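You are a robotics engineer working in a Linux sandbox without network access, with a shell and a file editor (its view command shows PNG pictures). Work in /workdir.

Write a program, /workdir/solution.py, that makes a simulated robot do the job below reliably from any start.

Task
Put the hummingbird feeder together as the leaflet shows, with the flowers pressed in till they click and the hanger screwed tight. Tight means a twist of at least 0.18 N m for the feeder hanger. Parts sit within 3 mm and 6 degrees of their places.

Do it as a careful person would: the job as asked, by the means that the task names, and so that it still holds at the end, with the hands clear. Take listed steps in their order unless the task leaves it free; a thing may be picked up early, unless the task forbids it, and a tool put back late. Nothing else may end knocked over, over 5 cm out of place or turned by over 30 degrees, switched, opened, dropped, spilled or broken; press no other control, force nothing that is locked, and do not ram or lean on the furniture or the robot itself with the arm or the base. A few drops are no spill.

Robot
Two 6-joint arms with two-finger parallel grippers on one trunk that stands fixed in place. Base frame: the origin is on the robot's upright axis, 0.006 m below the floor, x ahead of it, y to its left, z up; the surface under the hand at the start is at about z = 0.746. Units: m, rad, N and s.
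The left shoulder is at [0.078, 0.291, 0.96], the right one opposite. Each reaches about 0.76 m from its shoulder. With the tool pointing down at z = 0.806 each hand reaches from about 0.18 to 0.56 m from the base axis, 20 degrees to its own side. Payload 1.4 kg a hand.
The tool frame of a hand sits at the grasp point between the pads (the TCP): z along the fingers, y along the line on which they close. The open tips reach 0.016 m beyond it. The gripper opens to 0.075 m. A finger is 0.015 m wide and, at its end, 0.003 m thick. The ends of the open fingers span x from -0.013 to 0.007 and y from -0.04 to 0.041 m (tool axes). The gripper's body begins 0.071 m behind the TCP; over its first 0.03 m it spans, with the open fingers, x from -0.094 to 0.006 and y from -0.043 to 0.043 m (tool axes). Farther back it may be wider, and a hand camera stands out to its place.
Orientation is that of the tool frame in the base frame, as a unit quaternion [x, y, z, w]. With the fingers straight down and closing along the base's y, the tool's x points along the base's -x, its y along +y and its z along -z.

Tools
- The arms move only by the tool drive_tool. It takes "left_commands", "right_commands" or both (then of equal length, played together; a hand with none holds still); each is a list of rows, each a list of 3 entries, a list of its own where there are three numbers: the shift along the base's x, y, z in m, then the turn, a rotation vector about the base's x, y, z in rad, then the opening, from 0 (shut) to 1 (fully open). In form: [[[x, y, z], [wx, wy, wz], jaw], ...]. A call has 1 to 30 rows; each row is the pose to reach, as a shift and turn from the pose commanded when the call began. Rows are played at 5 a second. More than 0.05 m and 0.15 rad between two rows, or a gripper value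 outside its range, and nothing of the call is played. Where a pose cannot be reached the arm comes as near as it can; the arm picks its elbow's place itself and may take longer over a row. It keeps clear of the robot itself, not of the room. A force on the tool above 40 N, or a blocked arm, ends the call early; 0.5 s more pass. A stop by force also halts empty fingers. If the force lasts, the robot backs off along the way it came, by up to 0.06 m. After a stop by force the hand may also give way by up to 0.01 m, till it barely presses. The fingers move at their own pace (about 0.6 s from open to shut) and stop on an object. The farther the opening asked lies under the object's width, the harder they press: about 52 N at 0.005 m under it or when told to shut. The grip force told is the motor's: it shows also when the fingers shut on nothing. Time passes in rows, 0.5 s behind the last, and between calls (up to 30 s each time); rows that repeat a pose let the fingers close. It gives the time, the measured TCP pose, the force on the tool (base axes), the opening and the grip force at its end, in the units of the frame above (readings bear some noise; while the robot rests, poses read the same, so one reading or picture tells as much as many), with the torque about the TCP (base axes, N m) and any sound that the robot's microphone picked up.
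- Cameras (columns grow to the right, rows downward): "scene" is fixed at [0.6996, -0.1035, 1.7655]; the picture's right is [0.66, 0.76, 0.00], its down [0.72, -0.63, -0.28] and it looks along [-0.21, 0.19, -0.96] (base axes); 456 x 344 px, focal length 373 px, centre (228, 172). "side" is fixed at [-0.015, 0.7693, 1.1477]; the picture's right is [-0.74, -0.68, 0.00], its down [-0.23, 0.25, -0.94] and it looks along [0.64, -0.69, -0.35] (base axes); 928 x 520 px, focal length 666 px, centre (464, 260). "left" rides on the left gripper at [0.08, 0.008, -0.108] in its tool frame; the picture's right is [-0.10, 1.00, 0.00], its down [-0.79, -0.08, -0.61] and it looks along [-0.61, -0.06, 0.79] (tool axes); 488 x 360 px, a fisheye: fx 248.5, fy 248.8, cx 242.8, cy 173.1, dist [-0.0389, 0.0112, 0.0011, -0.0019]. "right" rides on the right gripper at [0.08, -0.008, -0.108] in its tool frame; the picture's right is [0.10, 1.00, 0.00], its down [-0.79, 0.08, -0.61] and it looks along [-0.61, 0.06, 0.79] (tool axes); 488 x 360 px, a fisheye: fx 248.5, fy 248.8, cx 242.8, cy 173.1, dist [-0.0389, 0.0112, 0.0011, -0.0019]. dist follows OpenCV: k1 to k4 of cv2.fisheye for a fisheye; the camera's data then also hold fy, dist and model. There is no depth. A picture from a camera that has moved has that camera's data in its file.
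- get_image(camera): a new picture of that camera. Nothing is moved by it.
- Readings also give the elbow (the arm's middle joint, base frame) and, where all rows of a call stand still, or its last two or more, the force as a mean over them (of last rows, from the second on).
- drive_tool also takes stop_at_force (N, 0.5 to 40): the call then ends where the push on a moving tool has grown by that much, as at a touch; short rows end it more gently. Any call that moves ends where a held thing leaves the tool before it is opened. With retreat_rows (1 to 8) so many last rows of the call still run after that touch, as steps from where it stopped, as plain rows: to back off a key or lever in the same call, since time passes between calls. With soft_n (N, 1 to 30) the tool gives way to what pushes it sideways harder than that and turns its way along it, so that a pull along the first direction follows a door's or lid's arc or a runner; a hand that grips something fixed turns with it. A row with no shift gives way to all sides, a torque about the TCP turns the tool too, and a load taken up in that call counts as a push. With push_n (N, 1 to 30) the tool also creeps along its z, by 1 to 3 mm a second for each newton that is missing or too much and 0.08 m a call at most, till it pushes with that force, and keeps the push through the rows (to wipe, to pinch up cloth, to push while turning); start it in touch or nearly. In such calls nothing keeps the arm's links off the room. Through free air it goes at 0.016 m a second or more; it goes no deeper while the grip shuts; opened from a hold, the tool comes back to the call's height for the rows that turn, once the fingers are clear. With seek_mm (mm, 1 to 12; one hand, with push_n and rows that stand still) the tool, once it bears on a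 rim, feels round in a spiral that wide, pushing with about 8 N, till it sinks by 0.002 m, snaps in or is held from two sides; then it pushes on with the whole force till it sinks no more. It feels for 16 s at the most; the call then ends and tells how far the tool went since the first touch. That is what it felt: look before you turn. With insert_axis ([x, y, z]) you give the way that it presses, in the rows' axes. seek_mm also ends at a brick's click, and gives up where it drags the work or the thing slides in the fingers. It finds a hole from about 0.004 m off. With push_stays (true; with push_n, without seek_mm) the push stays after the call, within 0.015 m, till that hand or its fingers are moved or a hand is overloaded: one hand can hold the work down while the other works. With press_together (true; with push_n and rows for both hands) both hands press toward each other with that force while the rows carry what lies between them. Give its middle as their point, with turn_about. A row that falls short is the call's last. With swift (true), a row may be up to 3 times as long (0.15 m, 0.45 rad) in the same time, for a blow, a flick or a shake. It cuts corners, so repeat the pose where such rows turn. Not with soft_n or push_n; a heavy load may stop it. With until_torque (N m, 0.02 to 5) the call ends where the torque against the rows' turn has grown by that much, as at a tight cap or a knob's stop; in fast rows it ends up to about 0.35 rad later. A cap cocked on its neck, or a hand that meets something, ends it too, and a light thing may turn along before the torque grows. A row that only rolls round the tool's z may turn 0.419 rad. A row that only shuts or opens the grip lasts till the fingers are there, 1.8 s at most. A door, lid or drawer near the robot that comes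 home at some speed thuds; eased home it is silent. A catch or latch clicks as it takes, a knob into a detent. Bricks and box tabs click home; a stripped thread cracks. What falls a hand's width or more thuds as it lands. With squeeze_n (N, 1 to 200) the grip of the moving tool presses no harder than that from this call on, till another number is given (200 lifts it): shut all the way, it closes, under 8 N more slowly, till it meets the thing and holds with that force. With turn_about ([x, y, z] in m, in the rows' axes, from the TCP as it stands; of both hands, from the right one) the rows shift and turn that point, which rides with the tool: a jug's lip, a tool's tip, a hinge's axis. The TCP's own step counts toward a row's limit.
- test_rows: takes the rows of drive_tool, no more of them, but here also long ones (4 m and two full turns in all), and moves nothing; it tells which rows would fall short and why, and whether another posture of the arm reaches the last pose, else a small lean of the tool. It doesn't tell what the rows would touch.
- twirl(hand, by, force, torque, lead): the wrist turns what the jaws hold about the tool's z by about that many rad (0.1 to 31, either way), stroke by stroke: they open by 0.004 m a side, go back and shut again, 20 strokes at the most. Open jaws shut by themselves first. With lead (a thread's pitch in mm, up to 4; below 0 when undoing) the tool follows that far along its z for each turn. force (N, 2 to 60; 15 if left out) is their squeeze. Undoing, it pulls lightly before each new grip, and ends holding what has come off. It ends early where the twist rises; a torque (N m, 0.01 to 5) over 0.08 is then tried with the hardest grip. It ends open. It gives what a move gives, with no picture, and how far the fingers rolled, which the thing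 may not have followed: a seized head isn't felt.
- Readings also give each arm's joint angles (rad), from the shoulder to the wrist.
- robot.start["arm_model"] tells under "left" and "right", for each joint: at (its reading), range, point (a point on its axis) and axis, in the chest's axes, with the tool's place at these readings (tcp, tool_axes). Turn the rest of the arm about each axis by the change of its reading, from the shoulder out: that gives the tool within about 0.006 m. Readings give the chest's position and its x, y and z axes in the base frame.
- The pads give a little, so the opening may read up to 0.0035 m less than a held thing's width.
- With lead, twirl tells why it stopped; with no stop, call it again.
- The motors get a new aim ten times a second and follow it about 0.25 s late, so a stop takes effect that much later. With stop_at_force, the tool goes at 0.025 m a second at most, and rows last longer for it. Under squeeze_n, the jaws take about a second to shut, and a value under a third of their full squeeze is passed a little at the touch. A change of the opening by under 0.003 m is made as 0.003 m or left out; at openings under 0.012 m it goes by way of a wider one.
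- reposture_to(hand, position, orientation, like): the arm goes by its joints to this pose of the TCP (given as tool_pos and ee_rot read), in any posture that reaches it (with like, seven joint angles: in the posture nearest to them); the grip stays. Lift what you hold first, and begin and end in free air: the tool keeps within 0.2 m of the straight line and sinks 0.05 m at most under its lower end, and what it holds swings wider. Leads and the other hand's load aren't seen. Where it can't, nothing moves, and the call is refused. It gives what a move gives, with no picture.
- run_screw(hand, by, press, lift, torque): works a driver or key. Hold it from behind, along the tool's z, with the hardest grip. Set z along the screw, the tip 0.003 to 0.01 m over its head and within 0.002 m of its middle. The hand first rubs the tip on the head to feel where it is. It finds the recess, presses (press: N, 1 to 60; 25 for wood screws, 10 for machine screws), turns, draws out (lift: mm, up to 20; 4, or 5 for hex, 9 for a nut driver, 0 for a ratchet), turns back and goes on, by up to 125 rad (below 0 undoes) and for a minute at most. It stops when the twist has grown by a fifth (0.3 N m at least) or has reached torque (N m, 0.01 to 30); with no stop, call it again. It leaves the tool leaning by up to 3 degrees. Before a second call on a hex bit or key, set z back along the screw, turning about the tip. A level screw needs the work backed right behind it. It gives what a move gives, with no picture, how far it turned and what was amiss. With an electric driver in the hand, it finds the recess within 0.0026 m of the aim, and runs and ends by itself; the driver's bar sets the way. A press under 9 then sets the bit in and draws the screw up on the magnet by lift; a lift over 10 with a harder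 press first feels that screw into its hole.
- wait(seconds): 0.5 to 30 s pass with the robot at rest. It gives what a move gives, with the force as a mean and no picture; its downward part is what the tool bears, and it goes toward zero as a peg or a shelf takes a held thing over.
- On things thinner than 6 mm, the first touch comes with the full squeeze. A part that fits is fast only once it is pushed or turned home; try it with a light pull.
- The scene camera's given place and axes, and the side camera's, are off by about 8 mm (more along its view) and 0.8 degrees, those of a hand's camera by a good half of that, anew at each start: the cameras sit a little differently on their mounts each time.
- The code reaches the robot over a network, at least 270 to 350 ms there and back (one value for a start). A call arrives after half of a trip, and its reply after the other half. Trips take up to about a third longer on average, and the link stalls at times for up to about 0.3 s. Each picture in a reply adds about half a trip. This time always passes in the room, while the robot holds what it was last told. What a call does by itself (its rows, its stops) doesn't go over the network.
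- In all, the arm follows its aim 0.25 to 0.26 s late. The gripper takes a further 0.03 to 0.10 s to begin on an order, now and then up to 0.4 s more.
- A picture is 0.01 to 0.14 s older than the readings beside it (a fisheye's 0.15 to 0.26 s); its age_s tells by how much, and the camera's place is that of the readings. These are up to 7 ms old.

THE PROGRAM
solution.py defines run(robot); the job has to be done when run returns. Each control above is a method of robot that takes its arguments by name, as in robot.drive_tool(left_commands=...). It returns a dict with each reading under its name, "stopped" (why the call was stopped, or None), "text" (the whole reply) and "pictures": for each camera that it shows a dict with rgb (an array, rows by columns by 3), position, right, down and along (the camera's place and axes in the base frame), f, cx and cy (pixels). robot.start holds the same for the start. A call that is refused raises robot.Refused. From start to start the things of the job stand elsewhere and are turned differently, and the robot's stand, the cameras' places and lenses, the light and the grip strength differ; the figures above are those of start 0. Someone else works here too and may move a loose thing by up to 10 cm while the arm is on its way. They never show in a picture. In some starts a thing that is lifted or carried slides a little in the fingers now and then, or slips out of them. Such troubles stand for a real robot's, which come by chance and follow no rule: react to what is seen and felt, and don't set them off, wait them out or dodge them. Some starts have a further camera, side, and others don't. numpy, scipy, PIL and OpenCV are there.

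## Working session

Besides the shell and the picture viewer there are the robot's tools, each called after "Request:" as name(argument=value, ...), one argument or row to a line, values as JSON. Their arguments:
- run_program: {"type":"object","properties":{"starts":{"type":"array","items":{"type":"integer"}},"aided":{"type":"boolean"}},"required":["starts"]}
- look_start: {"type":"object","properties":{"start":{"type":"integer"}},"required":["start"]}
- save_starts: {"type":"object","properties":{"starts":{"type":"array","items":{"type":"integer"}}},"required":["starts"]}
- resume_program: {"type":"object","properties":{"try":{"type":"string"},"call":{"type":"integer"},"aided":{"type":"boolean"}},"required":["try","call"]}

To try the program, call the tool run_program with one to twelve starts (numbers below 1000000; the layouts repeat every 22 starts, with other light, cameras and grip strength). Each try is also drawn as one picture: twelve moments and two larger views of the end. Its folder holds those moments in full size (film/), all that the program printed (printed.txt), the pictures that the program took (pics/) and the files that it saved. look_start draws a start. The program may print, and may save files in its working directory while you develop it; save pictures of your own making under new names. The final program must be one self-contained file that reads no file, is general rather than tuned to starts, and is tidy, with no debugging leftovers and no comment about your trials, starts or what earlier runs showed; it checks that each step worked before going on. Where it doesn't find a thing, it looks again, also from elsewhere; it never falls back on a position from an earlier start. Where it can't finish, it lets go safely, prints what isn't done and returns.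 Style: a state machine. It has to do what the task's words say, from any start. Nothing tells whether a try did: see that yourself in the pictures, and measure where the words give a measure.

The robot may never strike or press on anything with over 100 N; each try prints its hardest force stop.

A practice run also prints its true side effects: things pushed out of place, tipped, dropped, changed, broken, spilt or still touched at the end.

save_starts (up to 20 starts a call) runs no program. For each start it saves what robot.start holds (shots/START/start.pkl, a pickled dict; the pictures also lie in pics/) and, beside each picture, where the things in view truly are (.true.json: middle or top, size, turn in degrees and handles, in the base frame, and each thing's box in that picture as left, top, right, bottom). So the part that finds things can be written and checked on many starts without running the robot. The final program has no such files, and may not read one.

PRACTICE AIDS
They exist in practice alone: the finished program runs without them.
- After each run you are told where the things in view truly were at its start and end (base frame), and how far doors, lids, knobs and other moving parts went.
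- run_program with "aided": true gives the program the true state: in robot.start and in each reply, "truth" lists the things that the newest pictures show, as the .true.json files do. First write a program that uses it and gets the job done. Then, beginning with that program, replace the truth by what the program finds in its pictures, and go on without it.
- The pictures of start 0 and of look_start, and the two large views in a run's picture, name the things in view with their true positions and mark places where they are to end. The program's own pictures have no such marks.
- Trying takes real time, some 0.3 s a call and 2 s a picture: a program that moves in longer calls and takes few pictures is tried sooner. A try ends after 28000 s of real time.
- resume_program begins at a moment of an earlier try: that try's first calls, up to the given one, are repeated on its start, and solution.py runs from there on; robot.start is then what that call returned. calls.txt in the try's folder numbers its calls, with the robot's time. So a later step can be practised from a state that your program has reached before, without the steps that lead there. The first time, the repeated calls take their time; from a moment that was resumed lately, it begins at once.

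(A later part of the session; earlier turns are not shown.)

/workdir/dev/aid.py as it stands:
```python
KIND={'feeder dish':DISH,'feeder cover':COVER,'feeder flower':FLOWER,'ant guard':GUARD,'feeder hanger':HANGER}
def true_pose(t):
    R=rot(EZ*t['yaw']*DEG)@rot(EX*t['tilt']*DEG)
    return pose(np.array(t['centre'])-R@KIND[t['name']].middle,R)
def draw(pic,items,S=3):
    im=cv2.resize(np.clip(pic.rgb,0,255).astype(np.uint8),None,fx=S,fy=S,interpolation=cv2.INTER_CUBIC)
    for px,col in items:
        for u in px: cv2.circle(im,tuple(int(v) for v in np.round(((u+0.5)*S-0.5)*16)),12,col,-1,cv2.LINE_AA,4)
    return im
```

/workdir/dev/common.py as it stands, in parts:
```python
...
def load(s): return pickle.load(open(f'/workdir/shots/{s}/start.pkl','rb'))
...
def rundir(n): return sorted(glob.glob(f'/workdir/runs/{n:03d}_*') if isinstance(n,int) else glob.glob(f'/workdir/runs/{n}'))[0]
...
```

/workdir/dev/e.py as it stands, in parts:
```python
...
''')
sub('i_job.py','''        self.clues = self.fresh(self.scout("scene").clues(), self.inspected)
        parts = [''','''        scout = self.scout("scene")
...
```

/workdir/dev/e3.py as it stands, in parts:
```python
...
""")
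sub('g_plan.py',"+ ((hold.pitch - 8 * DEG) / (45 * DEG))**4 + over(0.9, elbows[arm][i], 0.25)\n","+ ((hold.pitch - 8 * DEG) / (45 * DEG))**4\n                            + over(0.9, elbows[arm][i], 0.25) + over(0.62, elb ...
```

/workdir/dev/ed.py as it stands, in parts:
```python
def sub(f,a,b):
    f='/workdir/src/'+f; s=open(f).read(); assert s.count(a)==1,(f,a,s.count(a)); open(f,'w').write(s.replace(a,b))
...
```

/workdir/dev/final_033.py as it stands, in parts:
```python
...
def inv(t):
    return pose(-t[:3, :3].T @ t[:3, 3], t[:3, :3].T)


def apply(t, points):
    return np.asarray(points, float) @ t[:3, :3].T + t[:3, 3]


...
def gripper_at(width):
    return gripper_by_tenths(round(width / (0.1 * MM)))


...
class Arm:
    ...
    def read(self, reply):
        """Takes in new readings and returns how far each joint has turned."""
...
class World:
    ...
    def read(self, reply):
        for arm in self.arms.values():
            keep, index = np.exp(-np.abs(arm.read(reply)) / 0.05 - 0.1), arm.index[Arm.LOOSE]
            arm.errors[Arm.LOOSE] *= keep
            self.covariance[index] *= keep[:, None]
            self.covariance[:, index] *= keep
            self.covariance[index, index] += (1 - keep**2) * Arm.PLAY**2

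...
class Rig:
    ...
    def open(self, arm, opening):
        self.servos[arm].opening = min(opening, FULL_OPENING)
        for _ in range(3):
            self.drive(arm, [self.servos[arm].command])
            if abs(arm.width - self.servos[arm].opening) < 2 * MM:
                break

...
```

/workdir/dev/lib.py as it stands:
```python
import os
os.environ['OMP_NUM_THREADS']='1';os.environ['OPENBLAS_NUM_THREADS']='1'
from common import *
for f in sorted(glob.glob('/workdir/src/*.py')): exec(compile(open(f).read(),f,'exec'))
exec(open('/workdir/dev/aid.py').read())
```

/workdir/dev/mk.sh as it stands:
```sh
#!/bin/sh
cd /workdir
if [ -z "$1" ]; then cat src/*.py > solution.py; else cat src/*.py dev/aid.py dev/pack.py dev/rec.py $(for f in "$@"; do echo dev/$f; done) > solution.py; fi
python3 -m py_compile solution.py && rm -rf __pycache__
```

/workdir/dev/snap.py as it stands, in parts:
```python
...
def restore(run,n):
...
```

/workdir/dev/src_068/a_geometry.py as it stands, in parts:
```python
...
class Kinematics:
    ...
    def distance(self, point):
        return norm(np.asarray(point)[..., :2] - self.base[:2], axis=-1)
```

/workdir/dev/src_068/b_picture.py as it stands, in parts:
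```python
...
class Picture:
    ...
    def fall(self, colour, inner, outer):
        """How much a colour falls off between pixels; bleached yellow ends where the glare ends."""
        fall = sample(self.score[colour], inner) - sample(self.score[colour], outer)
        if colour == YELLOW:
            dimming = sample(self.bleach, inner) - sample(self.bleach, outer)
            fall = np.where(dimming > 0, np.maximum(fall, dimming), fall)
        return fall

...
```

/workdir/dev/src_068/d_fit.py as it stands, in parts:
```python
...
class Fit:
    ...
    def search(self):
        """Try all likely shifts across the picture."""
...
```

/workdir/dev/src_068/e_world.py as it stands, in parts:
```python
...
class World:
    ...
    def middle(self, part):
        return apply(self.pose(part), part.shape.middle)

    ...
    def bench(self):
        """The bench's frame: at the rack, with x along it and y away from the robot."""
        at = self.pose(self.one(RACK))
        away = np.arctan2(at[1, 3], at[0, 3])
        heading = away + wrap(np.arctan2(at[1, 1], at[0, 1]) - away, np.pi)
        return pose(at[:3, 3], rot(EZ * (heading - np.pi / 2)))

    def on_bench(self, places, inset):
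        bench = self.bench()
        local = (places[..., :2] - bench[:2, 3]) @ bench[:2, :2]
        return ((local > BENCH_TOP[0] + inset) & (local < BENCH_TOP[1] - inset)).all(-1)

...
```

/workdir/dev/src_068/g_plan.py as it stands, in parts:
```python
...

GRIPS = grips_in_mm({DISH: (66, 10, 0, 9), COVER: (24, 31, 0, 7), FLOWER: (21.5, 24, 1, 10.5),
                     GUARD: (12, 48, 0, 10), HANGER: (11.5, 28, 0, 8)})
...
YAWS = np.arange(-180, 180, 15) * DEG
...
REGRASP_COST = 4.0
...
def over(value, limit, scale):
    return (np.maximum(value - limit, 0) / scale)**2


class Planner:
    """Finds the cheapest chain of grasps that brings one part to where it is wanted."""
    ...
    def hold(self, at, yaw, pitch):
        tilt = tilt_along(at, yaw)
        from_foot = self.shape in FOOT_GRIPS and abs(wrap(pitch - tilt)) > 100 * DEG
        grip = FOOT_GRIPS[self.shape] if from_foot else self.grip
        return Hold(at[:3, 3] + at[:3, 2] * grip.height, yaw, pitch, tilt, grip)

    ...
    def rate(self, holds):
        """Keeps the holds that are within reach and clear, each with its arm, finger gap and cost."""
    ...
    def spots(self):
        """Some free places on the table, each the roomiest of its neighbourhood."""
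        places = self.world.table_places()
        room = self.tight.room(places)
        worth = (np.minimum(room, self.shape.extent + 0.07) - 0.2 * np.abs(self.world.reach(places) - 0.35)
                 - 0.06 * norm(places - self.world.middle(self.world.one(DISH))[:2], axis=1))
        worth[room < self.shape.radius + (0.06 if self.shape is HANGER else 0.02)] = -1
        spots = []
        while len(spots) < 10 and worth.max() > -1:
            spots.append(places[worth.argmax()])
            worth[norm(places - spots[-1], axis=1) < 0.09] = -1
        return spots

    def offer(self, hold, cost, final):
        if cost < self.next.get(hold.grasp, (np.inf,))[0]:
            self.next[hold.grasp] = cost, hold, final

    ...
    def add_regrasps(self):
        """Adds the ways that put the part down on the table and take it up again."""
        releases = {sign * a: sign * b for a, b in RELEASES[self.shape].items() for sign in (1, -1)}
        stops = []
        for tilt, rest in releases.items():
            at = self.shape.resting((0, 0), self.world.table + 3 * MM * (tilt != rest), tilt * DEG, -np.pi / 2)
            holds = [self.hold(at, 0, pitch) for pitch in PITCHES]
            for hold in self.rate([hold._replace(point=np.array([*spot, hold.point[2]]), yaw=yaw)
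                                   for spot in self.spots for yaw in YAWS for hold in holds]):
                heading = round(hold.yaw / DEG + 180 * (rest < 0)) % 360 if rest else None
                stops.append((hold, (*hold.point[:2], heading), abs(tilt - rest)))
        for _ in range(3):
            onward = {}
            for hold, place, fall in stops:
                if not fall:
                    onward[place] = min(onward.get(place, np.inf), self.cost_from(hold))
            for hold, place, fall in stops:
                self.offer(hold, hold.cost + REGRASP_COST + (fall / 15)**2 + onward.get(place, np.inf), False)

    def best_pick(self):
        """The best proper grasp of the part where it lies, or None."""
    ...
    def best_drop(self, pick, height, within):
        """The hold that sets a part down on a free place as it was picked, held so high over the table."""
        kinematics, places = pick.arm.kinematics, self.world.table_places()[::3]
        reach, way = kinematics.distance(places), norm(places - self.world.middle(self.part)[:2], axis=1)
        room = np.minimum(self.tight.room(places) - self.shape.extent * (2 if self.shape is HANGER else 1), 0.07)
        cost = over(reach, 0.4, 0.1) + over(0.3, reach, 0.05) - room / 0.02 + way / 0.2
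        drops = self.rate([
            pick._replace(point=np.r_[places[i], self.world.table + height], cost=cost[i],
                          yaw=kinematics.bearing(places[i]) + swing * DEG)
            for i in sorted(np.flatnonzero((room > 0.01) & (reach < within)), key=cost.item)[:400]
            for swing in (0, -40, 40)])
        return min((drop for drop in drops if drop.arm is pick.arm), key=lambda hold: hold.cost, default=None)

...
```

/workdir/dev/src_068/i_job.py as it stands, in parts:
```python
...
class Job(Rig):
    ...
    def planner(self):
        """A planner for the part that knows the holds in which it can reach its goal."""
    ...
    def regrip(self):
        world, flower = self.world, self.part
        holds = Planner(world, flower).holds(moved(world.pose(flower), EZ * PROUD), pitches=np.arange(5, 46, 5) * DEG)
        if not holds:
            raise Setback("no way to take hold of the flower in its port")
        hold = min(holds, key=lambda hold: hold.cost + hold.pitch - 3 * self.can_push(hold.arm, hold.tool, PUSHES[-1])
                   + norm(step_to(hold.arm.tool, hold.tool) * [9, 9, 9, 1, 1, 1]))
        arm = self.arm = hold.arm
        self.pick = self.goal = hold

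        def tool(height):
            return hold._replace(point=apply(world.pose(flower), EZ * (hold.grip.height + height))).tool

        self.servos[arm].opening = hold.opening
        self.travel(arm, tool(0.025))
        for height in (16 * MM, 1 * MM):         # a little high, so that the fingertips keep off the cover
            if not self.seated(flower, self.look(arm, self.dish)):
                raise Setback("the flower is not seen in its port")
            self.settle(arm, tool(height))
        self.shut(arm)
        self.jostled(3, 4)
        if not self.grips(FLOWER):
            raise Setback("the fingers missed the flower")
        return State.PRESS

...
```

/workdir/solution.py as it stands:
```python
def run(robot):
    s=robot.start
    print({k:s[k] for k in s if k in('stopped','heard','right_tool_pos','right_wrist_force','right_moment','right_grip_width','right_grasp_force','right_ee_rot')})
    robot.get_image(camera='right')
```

View /workdir/dev/a.png

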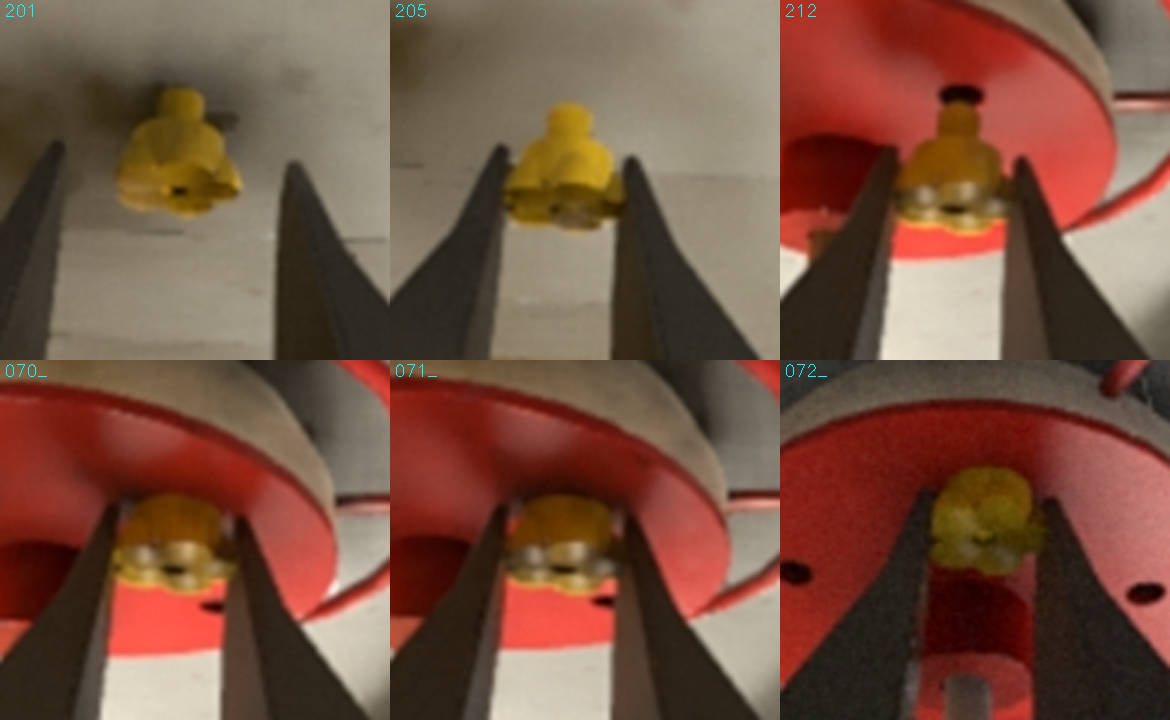

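```bash
cd /workdir/dev; ./mk.sh; sed -n '/    def press(self)/,/    def screw/p' final_033.py; cat > t71.py <<'E'
import glob,re,pickle,numpy as np
from lib import *
rows=[]
for o in sorted(glob.glob('/workdir/runs/058*/o.txt')+glob.glob('/workdir/runs/05[67]*/o.txt')):
    T=open(o).read().split('\n'); ns=[(int(l.split()[0]),int(next(m for m in T[i+1:] if '==' in m).split()[0]),'REGRIP' in [m for m in T[:i] if '==' in m][-1]) for i,l in enumerate(T) if '== PRESS' in l]
    if not ns: continue
    L=pickle.load(open(o[:-5]+'log.pkl','rb')); S=pickle.load(open(o[:-5]+'snaps.pkl','rb'))
    for a,b,re_ in ns:
        if re_: continue
        h='left' if 'left_commands' in L[b][1] else 'right'; z=lambda i:L[i][2][h+'_tool_pos'][2]*1e3; F=lambda i:L[i][2][h+'_wrist_force'][2]
        s=S[max(k for k in S if k<=a)]; p=[p for p in s['parts'] if p['holder']==h][0]
        tip=apply(inv(p['local']),gripper_at(float(s['arms'][h]['width'])).points)[:,2].min()*1e3-10.7
        rows.append((tip,b-a-1,any('snap' in str(L[i][2].get('heard')) for i in range(a-2,b+1)),z(b-1)-z(a),z(b)-z(a),z(b+1)-z(b),F(a),F(b-1),F(b),F(b+1),(L[b][1][h+'_commands'][-1][0][2]*1e3)))
R=np.array(rows); np.set_printoptions(precision=1,suppress=True,linewidth=150)
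print(len(R),'tip n snap zpush zease zopen F0 Fpush Fease Fopen cmd'); print(np.percentile(R,[0,5,25,50,75,95,100],axis=0)); print(R[np.argsort(R[:,0])[:10]]); print(R[R[:,2]==0])
E
python3 t71.py
```

```text
    def press(self):
        world, flower = self.world, self.part
        holds = Planner(world, flower).holds(moved(world.pose(flower), EZ * PROUD), pitches=np.arange(15, 46, 5) * DEG)
        if not holds:
            raise Setback("no way to press the flower")
        hold = min(holds, key=lambda hold: hold.cost + hold.pitch
                   + norm(step_to(hold.arm.tool, hold.tool) * [9, 9, 9, 1, 1, 1]))
        arm = self.arm = hold.arm

        def tool(height):            # the edge of the shut fingertips over the flower's middle
            top = apply(world.pose(flower), EZ * FLOWER.height) + EZ * height
            return pose(top, hold.tool[:3, :3]) @ pose(np.array([-6, 0, -16]) * MM)

        self.servos[arm].opening = 0.0
        self.travel(arm, tool(0.022))
        self.settle(arm, tool(8 * MM), 1.5 * MM)
        self.glide(arm, tool(-1 * MM), 0.003, free=False)
        for push in (7, 11, 15, 20, 25, 29):
            self.bear_down(arm, push)
            flower.clicked = "snap" in " ".join(self.sounds).split("pop")[-1]
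            if flower.clicked:
                break
        self.bear_down(arm, 0)
        self.sounds.clear()
        self.rise(arm, 0.03)
        self.open(arm, 60 * MM)
        self.jostled(3, 4)
        world.loosen(flower, spread_of([0.3, 0.3, 1], [1, 1, 3]))
        flower.presses += 1
        if not self.seated(flower, self.look(arm, self.dish)):
            return State.VERIFY
        if not flower.clicked and flower.presses < 2:
            raise Setback("the flower has not clicked")
        flower.done = True
        return State.CHOOSE

    def screw(self):
60 tip n snap zpush zease zopen F0 Fpush Fease Fopen cmd
[[-2.   0.   0.  -4.3 -2.2 -2.  -0.6 -0.6 -1.2 -1.   0. ]
 [-0.3  0.   0.  -3.9 -1.6 -1.5 -0.2  1.2 -0.4 -0.7  0. ]
 [ 1.1  1.   0.  -3.  -1.1 -0.5  1.1  5.   0.6  0.  12. ]
 [ 1.8  1.   1.  -2.3 -0.8 -0.2  1.7  8.2  1.6  0.3 19.6]
 [ 2.3  2.   1.  -1.5  0.   0.   2.6 10.9  2.3  0.7 30.2]
 [ 3.3  2.   1.   0.   0.1  0.3  4.3 13.6  3.4  1.3 50.8]
 [ 4.3  3.   1.   0.   2.   0.6  5.2 15.6  5.   2.5 58.1]]
[[-2.   1.   0.  -1.5  0.1 -0.1 -0.3  5.3  0.8  2.5 31.6]
 [-1.7  0.   0.   0.   0.   0.3  0.5  0.5  2.6  1.3  0. ]
 [-1.7  3.   0.  -2.6  0.3  0.6  2.5 15.6  1.1  0.8 51.6]
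 [-0.3  1.   1.  -2.2 -0.8  0.4  3.8  7.3 -0.4  0.5 14.4]
 [-0.2  2.   1.  -3.2 -0.5  0.2  1.1 12.   0.8  0.7 41. ]
 [ 0.3  1.   0.  -1.7  0.  -0.2  1.1  7.4  3.1  0.  24.1]
 [ 0.3  0.   0.   0.   0.   0.3  2.7  2.7  2.3  0.5  0. ]
 [ 0.5  0.   0.   0.   0.  -0.6  3.3  3.3  2.3  1.6  0. ]
 [ 0.6  3.   0.  -3.9  2.  -2.  -0.1 14.6 -1.2  0.6 54.7]
 [ 0.6  0.   0.   0.  -0.1  0.2  5.2  5.2  5.   1.4  0. ]]
[[-1.7  3.   0.  -2.6  0.3  0.6  2.5 15.6  1.1  0.8 51.6]
 [ 2.7  0.   0.   0.   0.   0.   1.7  1.7  1.3  0.4  0. ]
 [-1.7  0.   0.   0.   0.   0.3  0.5  0.5  2.6  1.3  0. ]
 [ 1.8  0.   0.   0.   0.  -1.9  3.6  3.6  3.6  0.7  0. ]
 [ 0.5  0.   0.   0.   0.  -0.6  3.3  3.3  2.3  1.6  0. ]
 [ 1.7  0.   0.   0.   0.1 -1.7  2.4  2.4  3.   0.8  0. ]
 [ 2.6  0.   0.   0.   0.  -0.1  0.7  0.7  0.7  0.2  0. ]
 [ 1.1  0.   0.   0.   0.  -1.2  1.8  1.8  1.1  0.1  0. ]
 [ 0.3  1.   0.  -1.7  0.  -0.2  1.1  7.4  3.1  0.  24.1]
 [-2.   1.   0.  -1.5  0.1 -0.1 -0.3  5.3  0.8  2.5 31.6]
 [ 1.2  0.   0.   0.   0.   0.   1.2  1.2  1.7 -0.6  0. ]
 [ 3.1  0.   0.   0.   0.  -1.5 -0.6 -0.6 -0.1  0.1  0. ]
 [ 0.6  0.   0.   0.  -0.1  0.2  5.2  5.2  5.   1.4  0. ]
 [ 1.8  0.   0.   0.   0.  -1.2  1.6  1.6  2.7  0.8  0. ]
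 [ 0.6  3.   0.  -3.9  2.  -2.  -0.1 14.6 -1.2  0.6 54.7]
 [ 1.8  0.   0.   0.   0.  -0.4  1.6  1.6  2.1 -0.1  0. ]
 [ 2.1  0.   0.   0.   0.   0.   1.4  1.4  1.6  0.2  0. ]
 [ 0.3  0.   0.   0.   0.   0.3  2.7  2.7  2.3  0.5  0. ]]
```

```bash
cd /workdir/dev; cat > t72.py <<'E'
import glob,re,pickle,sys,numpy as np
from lib import *
rows=[]
for o in sorted(glob.glob(f'/workdir/runs/{sys.argv[1]}*/o.txt')):
    T=open(o).read().split('\n'); L=pickle.load(open(o[:-5]+'log.pkl','rb')); S=pickle.load(open(o[:-5]+'snaps.pkl','rb')); st=[(i,l.split()) for i,l in enumerate(T) if ' == ' in l]
    for k,(i,w) in enumerate(st):
        if w[2]!='PRESS' or st[k-1][1][2]!='INSERT': continue
        a=int(w[0]); b=int(st[k+1][1][0]); h='left' if 'left_commands' in L[b][1] else 'right'
        pk=[l for l in T[:i] if ' pick flower' in l][-1]; pitch,tilt=map(int,re.search(r'p(-?\d+) t(-?\d+)',pk).groups())
        def geo(n):
            s=S[n]; p=[p for p in s['parts'] if p['holder']==h][0]; l=p['local']
            g=apply(l,EZ*.0215)*1e3
            return apply(inv(l),gripper_at(float(s['arms'][h]['width'])).points)[:,2].min()*1e3-10.7,g[0],g[2],np.degrees(np.arctan2(-l[0,2],-l[2,2])),np.degrees(l[1,2])
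        rows.append((*geo(max(k for k in S if k<=a)),pitch,abs(tilt),b-a-1,st[k+3][1][2]=='REGRIP'))
R=np.array(rows); np.set_printoptions(precision=1,suppress=True,linewidth=150)
print(len(R),'tip ahead depth lean roll pitch tilt pushes regrip')
for m in (R[:,6]<30,R[:,6]>30): print(m.sum()); print(np.percentile(R[m],[0,10,50,90,100],axis=0))
print(R[R[:,8]>0])
E
python3 t72.py 058
```

```text
60 tip ahead depth lean roll pitch tilt pushes regrip
53
[[-2.  -4.2  7.3 13.4 -3.9 15.   0.   0.   0. ]
 [ 0.3 -1.1  8.4 18.1 -1.5 20.   0.   0.   0. ]
 [ 1.8  0.1  9.1 19.4  0.1 20.   0.   1.   0. ]
 [ 2.9  1.1 10.1 36.6  1.6 39.   0.   2.   1. ]
 [ 3.6  2.1 10.7 44.6  3.4 45.   0.   3.   1. ]]
7
[[  1.1   1.3   7.6  34.6  -2.  -35.   72.    1.    0. ]
 [  1.2   1.4   8.   34.6  -1.9 -35.   72.    1.    0. ]
 [  2.2   2.1   9.4  35.4  -0.3 -35.   73.    1.    0. ]
 [  3.5   3.3  10.7  36.2   2.  -35.   74.    2.    0. ]
 [  4.3   3.9  11.2  36.5   4.5 -35.   74.    2.    0. ]]
[[-1.7 -1.5  7.3 39.1  1.6 40.   0.   3.   1. ]
 [ 2.7  1.1  9.4 18.2 -0.  20.   0.   0.   1. ]
 [-1.7 -3.3  7.5 28.8  0.2 30.   0.   0.   1. ]
 [ 1.8  1.   8.8 17.9 -1.2 20.   0.   0.   1. ]
 [ 0.5 -3.4  9.1 20.8 -0.8 20.   0.   0.   1. ]
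 [ 1.7  0.9  8.5 16.4 -0.4 20.   0.   0.   1. ]
 [ 2.6  0.2  9.9 19.4  0.7 20.   0.   0.   1. ]
 [ 1.1 -0.7  9.8 37.4 -0.6 40.   0.   0.   1. ]
 [ 0.3 -1.   8.9 33.5 -0.8 35.   0.   1.   1. ]
 [-2.  -4.2  8.6 39.   0.1 40.   0.   1.   1. ]
 [ 1.2  0.6  8.9 38.9 -0.6 40.   0.   0.   1. ]
 [ 3.1  0.9 10.2 18.6 -1.  20.   0.   0.   1. ]
 [ 0.6 -0.3  8.4 24.7  0.9 25.   0.   0.   1. ]
 [ 1.8 -0.4  9.4 19.2  1.4 20.   0.   0.   1. ]
 [ 0.6 -0.2  8.3 23.9  1.3 30.   0.   3.   1. ]
 [ 1.8  0.7  8.7 19.8  0.1 20.   0.   0.   1. ]
 [ 2.1  0.8  9.5 19.4  2.2 20.   0.   0.   1. ]
 [ 0.3 -0.7  8.4 18.5 -3.9 20.   0.   0.   1. ]]
```

```bash
cd /workdir/dev; python3 - <<'E'
from ed import *
sub('g_plan.py','FLOWER: (21.5, 24, 1, 10.5)','FLOWER: (22.5, 24, 1, 10.5)')
sub('i_job.py','''        for height in (16 * MM, 1 * MM):         # a little high, so that the fingertips keep off the cover
''','''        for height in (15 * MM, 0.0):
''')
sub('g_plan.py','''    def offer(self, hold, cost, final):''','''    def edge_cost(self, places):
        """A part that falls near the bench's edges may roll off it."""
        return sum(0.6 * ~self.world.on_bench(places, inset) for inset in (0.15, 0.2, 0.25))

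    def offer(self, hold, cost, final):''')
sub('g_plan.py','''            for hold in self.rate([hold._replace(point=np.array([*spot, hold.point[2]]), yaw=yaw)
                                   for spot in self.spots for yaw in YAWS for hold in holds]):''','''            for hold in self.rate([hold._replace(point=np.array([*spot, hold.point[2]]), yaw=yaw, cost=cost)
                                   for spot, cost in self.spots for yaw in YAWS for hold in holds]):''')
sub('g_plan.py','''"""Some free places on the table, each the roomiest of its neighbourhood."""''','''"""Some free places on the table, each the roomiest of its neighbourhood, and their costs."""''')
sub('g_plan.py','''        return spots
''','''        return [(spot, self.edge_cost(spot)) for spot in spots]
''')
sub('g_plan.py','''over(0.3, reach, 0.05) - room / 0.02 + way / 0.2
''','''over(0.3, reach, 0.05) - room / 0.02 + way / 0.2 + self.edge_cost(places)
''')
E
grep -n "spots" ../src/*.py; ./mk.sh; awk 'length>120' ../solution.py; python3 unused.py; cat > t73.py <<'E'
from snap import *
for run in sorted(glob.glob('/workdir/runs/058*')):
    run=os.path.basename(run); T=open(rundir(run)+'/o.txt').read().split('\n')
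    n=int([l for l in T if '== APPROACH hanger' in l][0].split()[0]); J,P=restore(run,n); W=J.world; J.part=W.one(HANGER); o=run[4:]
    for on in (0,1):
        keep=Planner.edge_cost
        if not on: Planner.edge_cost=lambda s,p:0
        pl=J.planner(); pk=pl.best_pick(); Planner.edge_cost=keep
        if pk:
            g=pl.next[pk.grasp]; b=lambda p:np.round(apply(inv(W.bench()),p)[:2]*100).astype(int)
            o+=f' | {pk.arm.name[0]} {b(pk.point)} -> {b(g[1].point)} c{g[0]:.1f} t{g[1].tilt/DEG:.0f}'
    print(o)
E
python3 t73.py
```

```text
../src/g_plan.py:105:    def spots(self):
../src/g_plan.py:112:        spots = []
../src/g_plan.py:113:        while len(spots) < 10 and worth.max() > -1:
../src/g_plan.py:114:            spots.append(places[worth.argmax()])
../src/g_plan.py:115:            worth[norm(places - spots[-1], axis=1) < 0.09] = -1
../src/g_plan.py:116:        return [(spot, self.edge_cost(spot)) for spot in spots]
../src/g_plan.py:141:                                   for spot, cost in self.spots for yaw in YAWS for hold in holds]):
arg outline focal
def __len__ 590
local learn error 924
local learn error 925
start8046 | r [2 5] -> [ -8 -22] c13.2 t-100 | r [2 5] -> [  5 -13] c15.8 t-100
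start8047 | r [14 -4] -> [21 -7] c9.4 t-25 | r [14 -4] -> [-31  -2] c9.4 t-25
start8048 | r [11 -7] -> [  8 -13] c7.2 t15 | r [11 -7] -> [-33 -12] c9.3 t15
start8049 | r [13 17] -> [22 -1] c13.0 t-100 | r [13 17] -> [-29   1] c13.5 t-100
start8050 | r [ 12 -11] -> [18 10] c12.6 t100 | r [ 12 -11] -> [ 7 14] c13.0 t100
start8051 | r [21  6] -> [ 18 -11] c7.2 t15 | r [21  6] -> [ 18 -11] c9.6 t15
start8052 | l [-23  -7] -> [-53   1] c7.1 t-15 | l [-23  -7] -> [-53   1] c7.1 t-15
start8053
start8054 | r [-5 10] -> [ -4 -23] c7.8 t15 | r [-5 10] -> [-48  -9] c8.9 t-15
start8055 | r [12 13] -> [ 17 -16] c8.7 t20 | r [12 13] -> [ 17 -16] c11.1 t20
start8056 | r [-12  -5] -> [ -2 -13] c8.8 t20 | r [-12  -5] -> [ -2 -13] c11.2 t20
start8057 | r [16 -4] -> [ -5 -15] c7.7 t15 | r [16 -4] -> [-24  -6] c8.3 t15
```

```bash
cd /workdir/dev; python3 - <<'E'
from ed import *
sub('g_plan.py','''    def edge_cost(self, places):
        """A part that falls near the bench's edges may roll off it."""
        return sum(0.6 * ~self.world.on_bench(places, inset) for inset in (0.15, 0.2, 0.25))
''','''    def cost_to(self, places):
        """For carrying the part there; near the bench's edges it may roll off, should it fall."""
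        way = norm(places - self.world.middle(self.part)[:2], axis=-1)
        return way / 0.6 + sum(0.3 * ~self.world.on_bench(places, inset) for inset in (0.15, 0.2, 0.25))
''')
sub('g_plan.py','self.edge_cost(spot)','self.cost_to(spot)')
sub('g_plan.py',' + way / 0.2 + self.edge_cost(places)',' + 3 * self.cost_to(places)')
sub('g_plan.py','''        reach, way = kinematics.distance(places), norm(places - self.world.middle(self.part)[:2], axis=1)
''','''        reach = kinematics.distance(places)
''')
E
python3 t73.py; ./mk.sh; awk 'length>120' ../solution.py; ./mk.sh trace.py; df -h /workdir | tail -1
```

```text
/dev/vda        252G   28G   55G  34% /Traceback (most recent call last):
  File "/workdir/dev/t73.py", line 6, in <module>
    keep=Planner.edge_cost
         ^^^^^^^^^^^^^^^^^
AttributeError: type object 'Planner' has no attribute 'edge_cost'
```

```bash
cd /workdir/dev; sed -i 's/edge_cost/cost_to/g' t73.py; python3 t73.py; grep -n "REGRASP_COST" ../src/*.py
```

```text
start8046 | r [2 5] -> [ -8 -22] c13.2 t-100 | r [2 5] -> [  5 -13] c16.9 t-100
start8047 | r [14 -4] -> [21 -7] c9.4 t-25 | r [14 -4] -> [-22  -5] c10.6 t-25
start8048 | r [11 -7] -> [  8 -13] c7.2 t15 | r [11 -7] -> [  8 -13] c8.6 t15
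start8049 | r [13 17] -> [22 -1] c13.0 t-100 | r [13 17] -> [-29   1] c16.7 t-100
start8050 | r [ 12 -11] -> [18 10] c12.6 t100 | r [ 12 -11] -> [ 7 14] c14.8 t100
start8051 | r [21  6] -> [ 18 -11] c7.2 t15 | r [21  6] -> [ 18 -11] c9.0 t15
start8052 | l [-23  -7] -> [-53   1] c7.1 t-15 | l [-23  -7] -> [-20  -8] c7.2 t-15
start8053
start8054 | r [-5 10] -> [ -4 -23] c7.8 t15 | r [-5 10] -> [  5 -14] c10.0 t15
start8055 | r [12 13] -> [ 17 -16] c8.7 t20 | r [12 13] -> [  8 -14] c10.8 t20
start8056 | r [-12  -5] -> [ -2 -13] c8.8 t20 | r [-12  -5] -> [ -2 -13] c10.4 t20
start8057 | r [16 -4] -> [ -5 -15] c7.7 t15 | r [16 -4] -> [-24  -6] c9.7 t15
../src/g_plan.py:25:REGRASP_COST = 4.0
../src/g_plan.py:151:                self.offer(hold, hold.cost + REGRASP_COST + (fall / 15)**2 + onward.get(place, np.inf), False)
../src/g_plan.py:158:        if min(map(self.cost_from, holds), default=0) > REGRASP_COST + 1:
../src/g_plan.py:164:        if self.cost_from(held._replace(cost=0)) > REGRASP_COST + 1:
```

```bash
cd /workdir/dev; python3 - <<'E'
from ed import *
sub('g_plan.py','REGRASP_COST = 4.0','REGRASP_COST = 3.0')
s=open('/workdir/src/g_plan.py').read(); assert s.count('> REGRASP_COST + 1:')==2; open('/workdir/src/g_plan.py','w').write(s.replace('> REGRASP_COST + 1:','> REGRASP_COST + 2:'))
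E
./mk.sh trace.py
```

```text
(no output)
```

Request:
run_program(
  starts=[8058,8059,8060,8061,8062,8063,8064,8065,8066,8067,7057],
  aided=true,
)

```text
start 8058: the program ran to its end; ended at 781 s after 419 calls; force stops 0; side effects: none; picture: runs/073_start8058/film.png
truly, at the start (base frame, m): feeder dish middle [0.39, 0.226, 0.785], turned -15.0 degrees; feeder cover middle [0.522, 0.504, 0.76], turned 24.0 degrees; ant guard middle [0.626, -0.094, 0.752], turned -133.0 degrees; feeder flower middle [0.502, 0.104, 0.756], turned 3.0 degrees; feeder flower middle [0.524, -0.124, 0.756], turned -6.0 degrees; feeder flower middle [0.596, -0.005, 0.756], turned -11.0 degrees; feeder flower middle [0.537, -0.24, 0.756], turned -119.0 degrees; feeder flower middle [0.44, 0.025, 0.756], turned -130.0 degrees; feeder hanger middle [0.335, 0.003, 0.754], turned 77.0 degrees
truly, at the end (base frame, m): feeder dish middle [0.311, -0.158, 0.785], turned -94.0 degrees; feeder cover middle [0.31, -0.158, 0.783], turned -111.0 degrees; ant guard middle [0.311, -0.157, 0.806], turned -152.0 degrees; feeder flower middle [0.299, -0.114, 0.779], turned -94.0 degrees; feeder flower middle [0.294, -0.2, 0.779], turned 6.0 degrees; feeder flower middle [0.265, -0.155, 0.779], turned -5.0 degrees; feeder flower middle [0.345, -0.186, 0.779], turned -124.0 degrees; feeder flower middle [0.348, -0.133, 0.779], turned -151.0 degrees; feeder hanger middle [0.311, -0.158, 0.851], turned 153.0 degrees
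The feeder is put together.

start 8059: the program ran to its end; ended at 762 s after 388 calls; force stops 0; side effects: none; picture: runs/073_start8059/film.png
truly, at the start (base frame, m): feeder dish middle [0.377, 0.112, 0.785], turned -43.0 degrees; feeder cover middle [0.724, 0.317, 0.76], turned 100.0 degrees; ant guard middle [0.491, -0.278, 0.753], turned -126.0 degrees; feeder flower middle [0.59, -0.196, 0.756], turned -84.0 degrees; feeder flower middle [0.578, -0.125, 0.756], turned -60.0 degrees; feeder flower middle [0.546, 0.118, 0.756], turned -73.0 degrees; feeder flower middle [0.364, -0.078, 0.756], turned 40.0 degrees; feeder flower middle [0.435, -0.061, 0.756], turned 163.0 degrees; feeder hanger middle [0.655, 0.009, 0.754], turned 48.0 degrees
truly, at the end (base frame, m): feeder dish middle [0.368, 0.11, 0.785], turned -79.0 degrees; feeder cover middle [0.368, 0.111, 0.783], turned 30.0 degrees; ant guard middle [0.368, 0.11, 0.807], turned -86.0 degrees; feeder flower middle [0.407, 0.133, 0.779], turned -93.0 degrees; feeder flower middle [0.359, 0.155, 0.779], turned -9.0 degrees; feeder flower middle [0.35, 0.07, 0.779], turned -126.0 degrees; feeder flower middle [0.402, 0.081, 0.779], turned 18.0 degrees; feeder flower middle [0.323, 0.116, 0.779], turned 171.0 degrees; feeder hanger middle [0.368, 0.11, 0.851], turned 99.0 degrees
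The feeder is put together.

start 8060: the program ran to its end; ended at 830 s after 422 calls; force stops 0; side effects: none; picture: runs/073_start8060/film.png
truly, at the start (base frame, m): feeder dish middle [0.469, -0.039, 0.782], turned 60.0 degrees; feeder cover middle [0.534, 0.217, 0.757], turned -106.0 degrees; ant guard middle [0.52, -0.228, 0.749], turned -26.0 degrees; feeder flower middle [0.452, -0.383, 0.753], turned -19.0 degrees; feeder flower middle [0.577, -0.358, 0.753], turned -104.0 degrees; feeder flower middle [0.603, -0.233, 0.753], turned 158.0 degrees; feeder flower middle [0.686, -0.284, 0.753], turned -123.0 degrees; feeder flower middle [0.692, -0.177, 0.753], turned -32.0 degrees; feeder hanger middle [0.554, -0.428, 0.751], turned 169.0 degrees
truly, at the end (base frame, m): feeder dish middle [0.319, -0.038, 0.782], turned 50.0 degrees; feeder cover middle [0.319, -0.038, 0.78], turned -169.0 degrees; ant guard middle [0.319, -0.039, 0.803], turned -20.0 degrees; feeder flower middle [0.274, -0.047, 0.776], turned -9.0 degrees; feeder flower middle [0.359, -0.057, 0.776], turned -86.0 degrees; feeder flower middle [0.349, -0.005, 0.776], turned 177.0 degrees; feeder flower middle [0.313, -0.083, 0.776], turned -73.0 degrees; feeder flower middle [0.297, 0.001, 0.776], turned 20.0 degrees; feeder hanger middle [0.319, -0.038, 0.848], turned -142.0 degrees
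grasp: the flower is not between the fingers
The feeder is put together.

start 8061: the program ran to its end; ended at 887 s after 456 calls; force stops 0; side effects: none; picture: runs/073_start8061/film.png
truly, at the start (base frame, m): feeder dish middle [0.622, 0.173, 0.78], turned 0.0 degrees; feeder cover middle [0.582, 0.402, 0.755], turned 53.0 degrees; ant guard middle [0.605, -0.02, 0.747], turned 171.0 degrees; feeder flower middle [0.396, -0.163, 0.751], turned 60.0 degrees; feeder flower middle [0.347, 0.022, 0.751], turned 68.0 degrees; feeder flower middle [0.56, -0.233, 0.751], turned -164.0 degrees; feeder flower middle [0.524, -0.253, 0.751], turned -22.0 degrees; feeder flower middle [0.322, -0.299, 0.751], turned 172.0 degrees; feeder hanger middle [0.407, 0.164, 0.749], turned 19.0 degrees
truly, at the end (base frame, m): feeder dish middle [0.375, 0.342, 0.78], turned 23.0 degrees; feeder cover middle [0.375, 0.342, 0.778], turned 40.0 degrees; ant guard middle [0.375, 0.342, 0.801], turned -154.0 degrees; feeder flower middle [0.413, 0.318, 0.774], turned 111.0 degrees; feeder flower middle [0.364, 0.298, 0.774], turned 148.0 degrees; feeder flower middle [0.33, 0.338, 0.774], turned -39.0 degrees; feeder flower middle [0.358, 0.383, 0.774], turned 52.0 degrees; feeder flower middle [0.409, 0.371, 0.774], turned -76.0 degrees; feeder hanger middle [0.375, 0.342, 0.846], turned 165.0 degrees
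The feeder is put together.

start 8062: the program ran to its end; ended at 821 s after 425 calls; force stops 0; side effects: none; picture: runs/073_start8062/film.png
truly, at the start (base frame, m): feeder dish middle [0.469, 0.11, 0.779], turned -103.0 degrees; feeder cover middle [0.448, 0.407, 0.754], turned 151.0 degrees; ant guard middle [0.536, -0.15, 0.747], turned 119.0 degrees; feeder flower middle [0.673, 0.042, 0.75], turned -83.0 degrees; feeder flower middle [0.615, 0.039, 0.75], turned -162.0 degrees; feeder flower middle [0.417, -0.146, 0.75], turned 122.0 degrees; feeder flower middle [0.348, -0.036, 0.75], turned 103.0 degrees; feeder flower middle [0.263, -0.026, 0.75], turned -24.0 degrees; feeder hanger middle [0.677, 0.18, 0.748], turned -138.0 degrees
truly, at the end (base frame, m): feeder dish middle [0.31, 0.125, 0.779], turned -168.0 degrees; feeder cover middle [0.31, 0.125, 0.777], turned 49.0 degrees; ant guard middle [0.31, 0.126, 0.801], turned 100.0 degrees; feeder flower middle [0.287, 0.164, 0.773], turned 156.0 degrees; feeder flower middle [0.339, 0.159, 0.773], turned 88.0 degrees; feeder flower middle [0.266, 0.115, 0.773], turned 103.0 degrees; feeder flower middle [0.351, 0.107, 0.773], turned 83.0 degrees; feeder flower middle [0.306, 0.08, 0.773], turned -59.0 degrees; feeder hanger middle [0.31, 0.125, 0.845], turned -29.0 degrees
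grasp: stopped in row 6 (left hand): the held thing left the tool; the commanded pose is now the measured one
The feeder is put together.

start 8063: the program ran to its end; ended at 760 s after 386 calls; force stops 0; side effects: none; picture: runs/073_start8063/film.png
truly, at the start (base frame, m): feeder dish middle [0.486, 0.085, 0.774], turned -35.0 degrees; feeder cover middle [0.387, 0.342, 0.749], turned 4.0 degrees; ant guard middle [0.596, -0.156, 0.742], turned -139.0 degrees; feeder flower middle [0.379, -0.096, 0.745], turned 47.0 degrees; feeder flower middle [0.607, -0.233, 0.745], turned -19.0 degrees; feeder flower middle [0.38, -0.403, 0.745], turned -6.0 degrees; feeder flower middle [0.282, -0.193, 0.745], turned -132.0 degrees; feeder flower middle [0.536, -0.289, 0.745], turned 36.0 degrees; feeder hanger middle [0.5, -0.12, 0.743], turned -167.0 degrees
truly, at the end (base frame, m): feeder dish middle [0.312, 0.064, 0.774], turned -71.0 degrees; feeder cover middle [0.312, 0.064, 0.772], turned -69.0 degrees; ant guard middle [0.312, 0.064, 0.796], turned -115.0 degrees; feeder flower middle [0.328, 0.022, 0.769], turned 41.0 degrees; feeder flower middle [0.274, 0.088, 0.769], turned 83.0 degrees; feeder flower middle [0.357, 0.066, 0.769], turned 37.0 degrees; feeder flower middle [0.324, 0.107, 0.769], turned -153.0 degrees; feeder flower middle [0.277, 0.035, 0.769], turned 95.0 degrees; feeder hanger middle [0.312, 0.064, 0.841], turned -2.0 degrees
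The feeder is put together.

start 8064: the program ran to its end; ended at 800 s after 409 calls; force stops 0; side effects: none; picture: runs/073_start8064/film.png
truly, at the start (base frame, m): feeder dish middle [0.395, 0.573, 0.782], turned 40.0 degrees; feeder cover middle [0.081, 0.61, 0.757], turned -91.0 degrees; ant guard middle [0.296, 0.436, 0.75], turned -34.0 degrees; feeder flower middle [0.204, 0.376, 0.753], turned -111.0 degrees; feeder flower middle [0.661, 0.363, 0.753], turned 135.0 degrees; feeder flower middle [0.415, 0.41, 0.753], turned 156.0 degrees; feeder flower middle [0.519, 0.075, 0.753], turned -50.0 degrees; feeder flower middle [0.25, 0.262, 0.753], turned -71.0 degrees; feeder hanger middle [0.495, 0.384, 0.751], turned 31.0 degrees
truly, at the end (base frame, m): feeder dish middle [0.395, 0.574, 0.782], turned 38.0 degrees; feeder cover middle [0.395, 0.575, 0.78], turned -142.0 degrees; ant guard middle [0.395, 0.574, 0.804], turned -33.0 degrees; feeder flower middle [0.408, 0.618, 0.777], turned -96.0 degrees; feeder flower middle [0.358, 0.6, 0.777], turned 145.0 degrees; feeder flower middle [0.44, 0.576, 0.777], turned 170.0 degrees; feeder flower middle [0.41, 0.532, 0.777], turned 54.0 degrees; feeder flower middle [0.359, 0.547, 0.777], turned 49.0 degrees; feeder hanger middle [0.395, 0.574, 0.849], turned -100.0 degrees
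The feeder is put together.

start 8065: the program ran to its end; ended at 816 s after 416 calls; force stops 0; side effects: none; picture: runs/073_start8065/film.png
truly, at the start (base frame, m): feeder dish middle [0.574, 0.073, 0.771], turned 76.0 degrees; feeder cover middle [0.542, 0.38, 0.746], turned 9.0 degrees; ant guard middle [0.647, -0.104, 0.739], turned 154.0 degrees; feeder flower middle [0.382, -0.315, 0.742], turned -26.0 degrees; feeder flower middle [0.541, -0.231, 0.742], turned -59.0 degrees; feeder flower middle [0.29, -0.068, 0.742], turned -152.0 degrees; feeder flower middle [0.403, 0.021, 0.742], turned 157.0 degrees; feeder flower middle [0.293, 0.052, 0.742], turned 147.0 degrees; feeder hanger middle [0.296, -0.307, 0.74], turned 18.0 degrees
truly, at the end (base frame, m): feeder dish middle [0.33, 0.161, 0.771], turned 69.0 degrees; feeder cover middle [0.33, 0.161, 0.769], turned -33.0 degrees; ant guard middle [0.33, 0.161, 0.793], turned -170.0 degrees; feeder flower middle [0.318, 0.118, 0.765], turned 30.0 degrees; feeder flower middle [0.285, 0.159, 0.765], turned -133.0 degrees; feeder flower middle [0.367, 0.136, 0.765], turned -111.0 degrees; feeder flower middle [0.314, 0.203, 0.765], turned 136.0 degrees; feeder flower middle [0.365, 0.189, 0.765], turned -158.0 degrees; feeder hanger middle [0.33, 0.161, 0.837], turned -94.0 degrees
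The feeder is put together.

start 8066: the program ran to its end; ended at 850 s after 424 calls; force stops 0; side effects: none; picture: runs/073_start8066/film.png
truly, at the start (base frame, m): feeder dish middle [0.421, 0.16, 0.772], turned -107.0 degrees; feeder cover middle [0.558, 0.37, 0.747], turned -74.0 degrees; ant guard middle [0.59, 0.0, 0.74], turned 169.0 degrees; feeder flower middle [0.329, -0.178, 0.743], turned 128.0 degrees; feeder flower middle [0.516, -0.157, 0.743], turned -64.0 degrees; feeder flower middle [0.421, -0.151, 0.743], turned 31.0 degrees; feeder flower middle [0.348, -0.118, 0.743], turned -50.0 degrees; feeder flower middle [0.547, -0.213, 0.743], turned 85.0 degrees; feeder hanger middle [0.345, -0.03, 0.741], turned -67.0 degrees
truly, at the end (base frame, m): feeder dish middle [0.417, 0.164, 0.772], turned -119.0 degrees; feeder cover middle [0.416, 0.164, 0.77], turned -94.0 degrees; ant guard middle [0.416, 0.164, 0.793], turned 166.0 degrees; feeder flower middle [0.373, 0.153, 0.766], turned 156.0 degrees; feeder flower middle [0.392, 0.202, 0.766], turned -12.0 degrees; feeder flower middle [0.413, 0.119, 0.766], turned 38.0 degrees; feeder flower middle [0.458, 0.148, 0.766], turned -27.0 degrees; feeder flower middle [0.445, 0.199, 0.766], turned 162.0 degrees; feeder hanger middle [0.417, 0.164, 0.838], turned -156.0 degrees
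set_down: stopped in row 4 (left hand): the held thing left the tool; the commanded pose is now the measured one
The feeder is put together.

start 8067: the program ran to its end; ended at 862 s after 435 calls; force stops 0; side effects: none; picture: runs/073_start8067/film.png
truly, at the start (base frame, m): feeder dish middle [0.419, 0.133, 0.771], turned 15.0 degrees; feeder cover middle [0.55, 0.345, 0.746], turned 14.0 degrees; ant guard middle [0.688, -0.037, 0.738], turned 162.0 degrees; feeder flower middle [0.382, -0.221, 0.742], turned -13.0 degrees; feeder flower middle [0.618, 0.096, 0.742], turned 92.0 degrees; feeder flower middle [0.575, 0.04, 0.742], turned -37.0 degrees; feeder flower middle [0.361, -0.077, 0.742], turned -150.0 degrees; feeder flower middle [0.545, -0.22, 0.742], turned -132.0 degrees; feeder hanger middle [0.342, -0.274, 0.74], turned -119.0 degrees
truly, at the end (base frame, m): feeder dish middle [0.402, 0.149, 0.771], turned -22.0 degrees; feeder cover middle [0.402, 0.149, 0.769], turned -59.0 degrees; ant guard middle [0.402, 0.149, 0.792], turned 136.0 degrees; feeder flower middle [0.372, 0.115, 0.765], turned -22.0 degrees; feeder flower middle [0.406, 0.193, 0.765], turned 51.0 degrees; feeder flower middle [0.361, 0.166, 0.765], turned -76.0 degrees; feeder flower middle [0.425, 0.11, 0.765], turned -174.0 degrees; feeder flower middle [0.446, 0.158, 0.765], turned -107.0 degrees; feeder hanger middle [0.402, 0.149, 0.837], turned 86.0 degrees
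The feeder is put together.

start 7057: the program ran to its end; ended at 776 s after 414 calls; force stops 0; side effects: none; picture: runs/073_start7057/film.png
truly, at the start (base frame, m): feeder dish middle [0.563, 0.185, 0.785], turned -30.0 degrees; feeder cover middle [0.419, 0.446, 0.76], turned -113.0 degrees; ant guard middle [0.622, -0.024, 0.752], turned -77.0 degrees; feeder flower middle [0.407, 0.056, 0.756], turned 144.0 degrees; feeder flower middle [0.398, 0.171, 0.756], turned 140.0 degrees; feeder flower middle [0.376, 0.268, 0.756], turned -106.0 degrees; feeder flower middle [0.299, 0.199, 0.756], turned -27.0 degrees; feeder flower middle [0.638, -0.243, 0.756], turned 25.0 degrees; feeder hanger middle [0.445, -0.184, 0.753], turned 126.0 degrees
truly, at the end (base frame, m): feeder dish middle [0.304, -0.053, 0.785], turned -92.0 degrees; feeder cover middle [0.304, -0.052, 0.783], turned 160.0 degrees; ant guard middle [0.304, -0.053, 0.806], turned -62.0 degrees; feeder flower middle [0.348, -0.04, 0.779], turned 159.0 degrees; feeder flower middle [0.306, -0.007, 0.779], turned 64.0 degrees; feeder flower middle [0.276, -0.087, 0.779], turned 163.0 degrees; feeder flower middle [0.329, -0.09, 0.779], turned -61.0 degrees; feeder flower middle [0.262, -0.037, 0.779], turned 79.0 degrees; feeder hanger middle [0.304, -0.053, 0.851], turned 153.0 degrees
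The feeder is put together.
```

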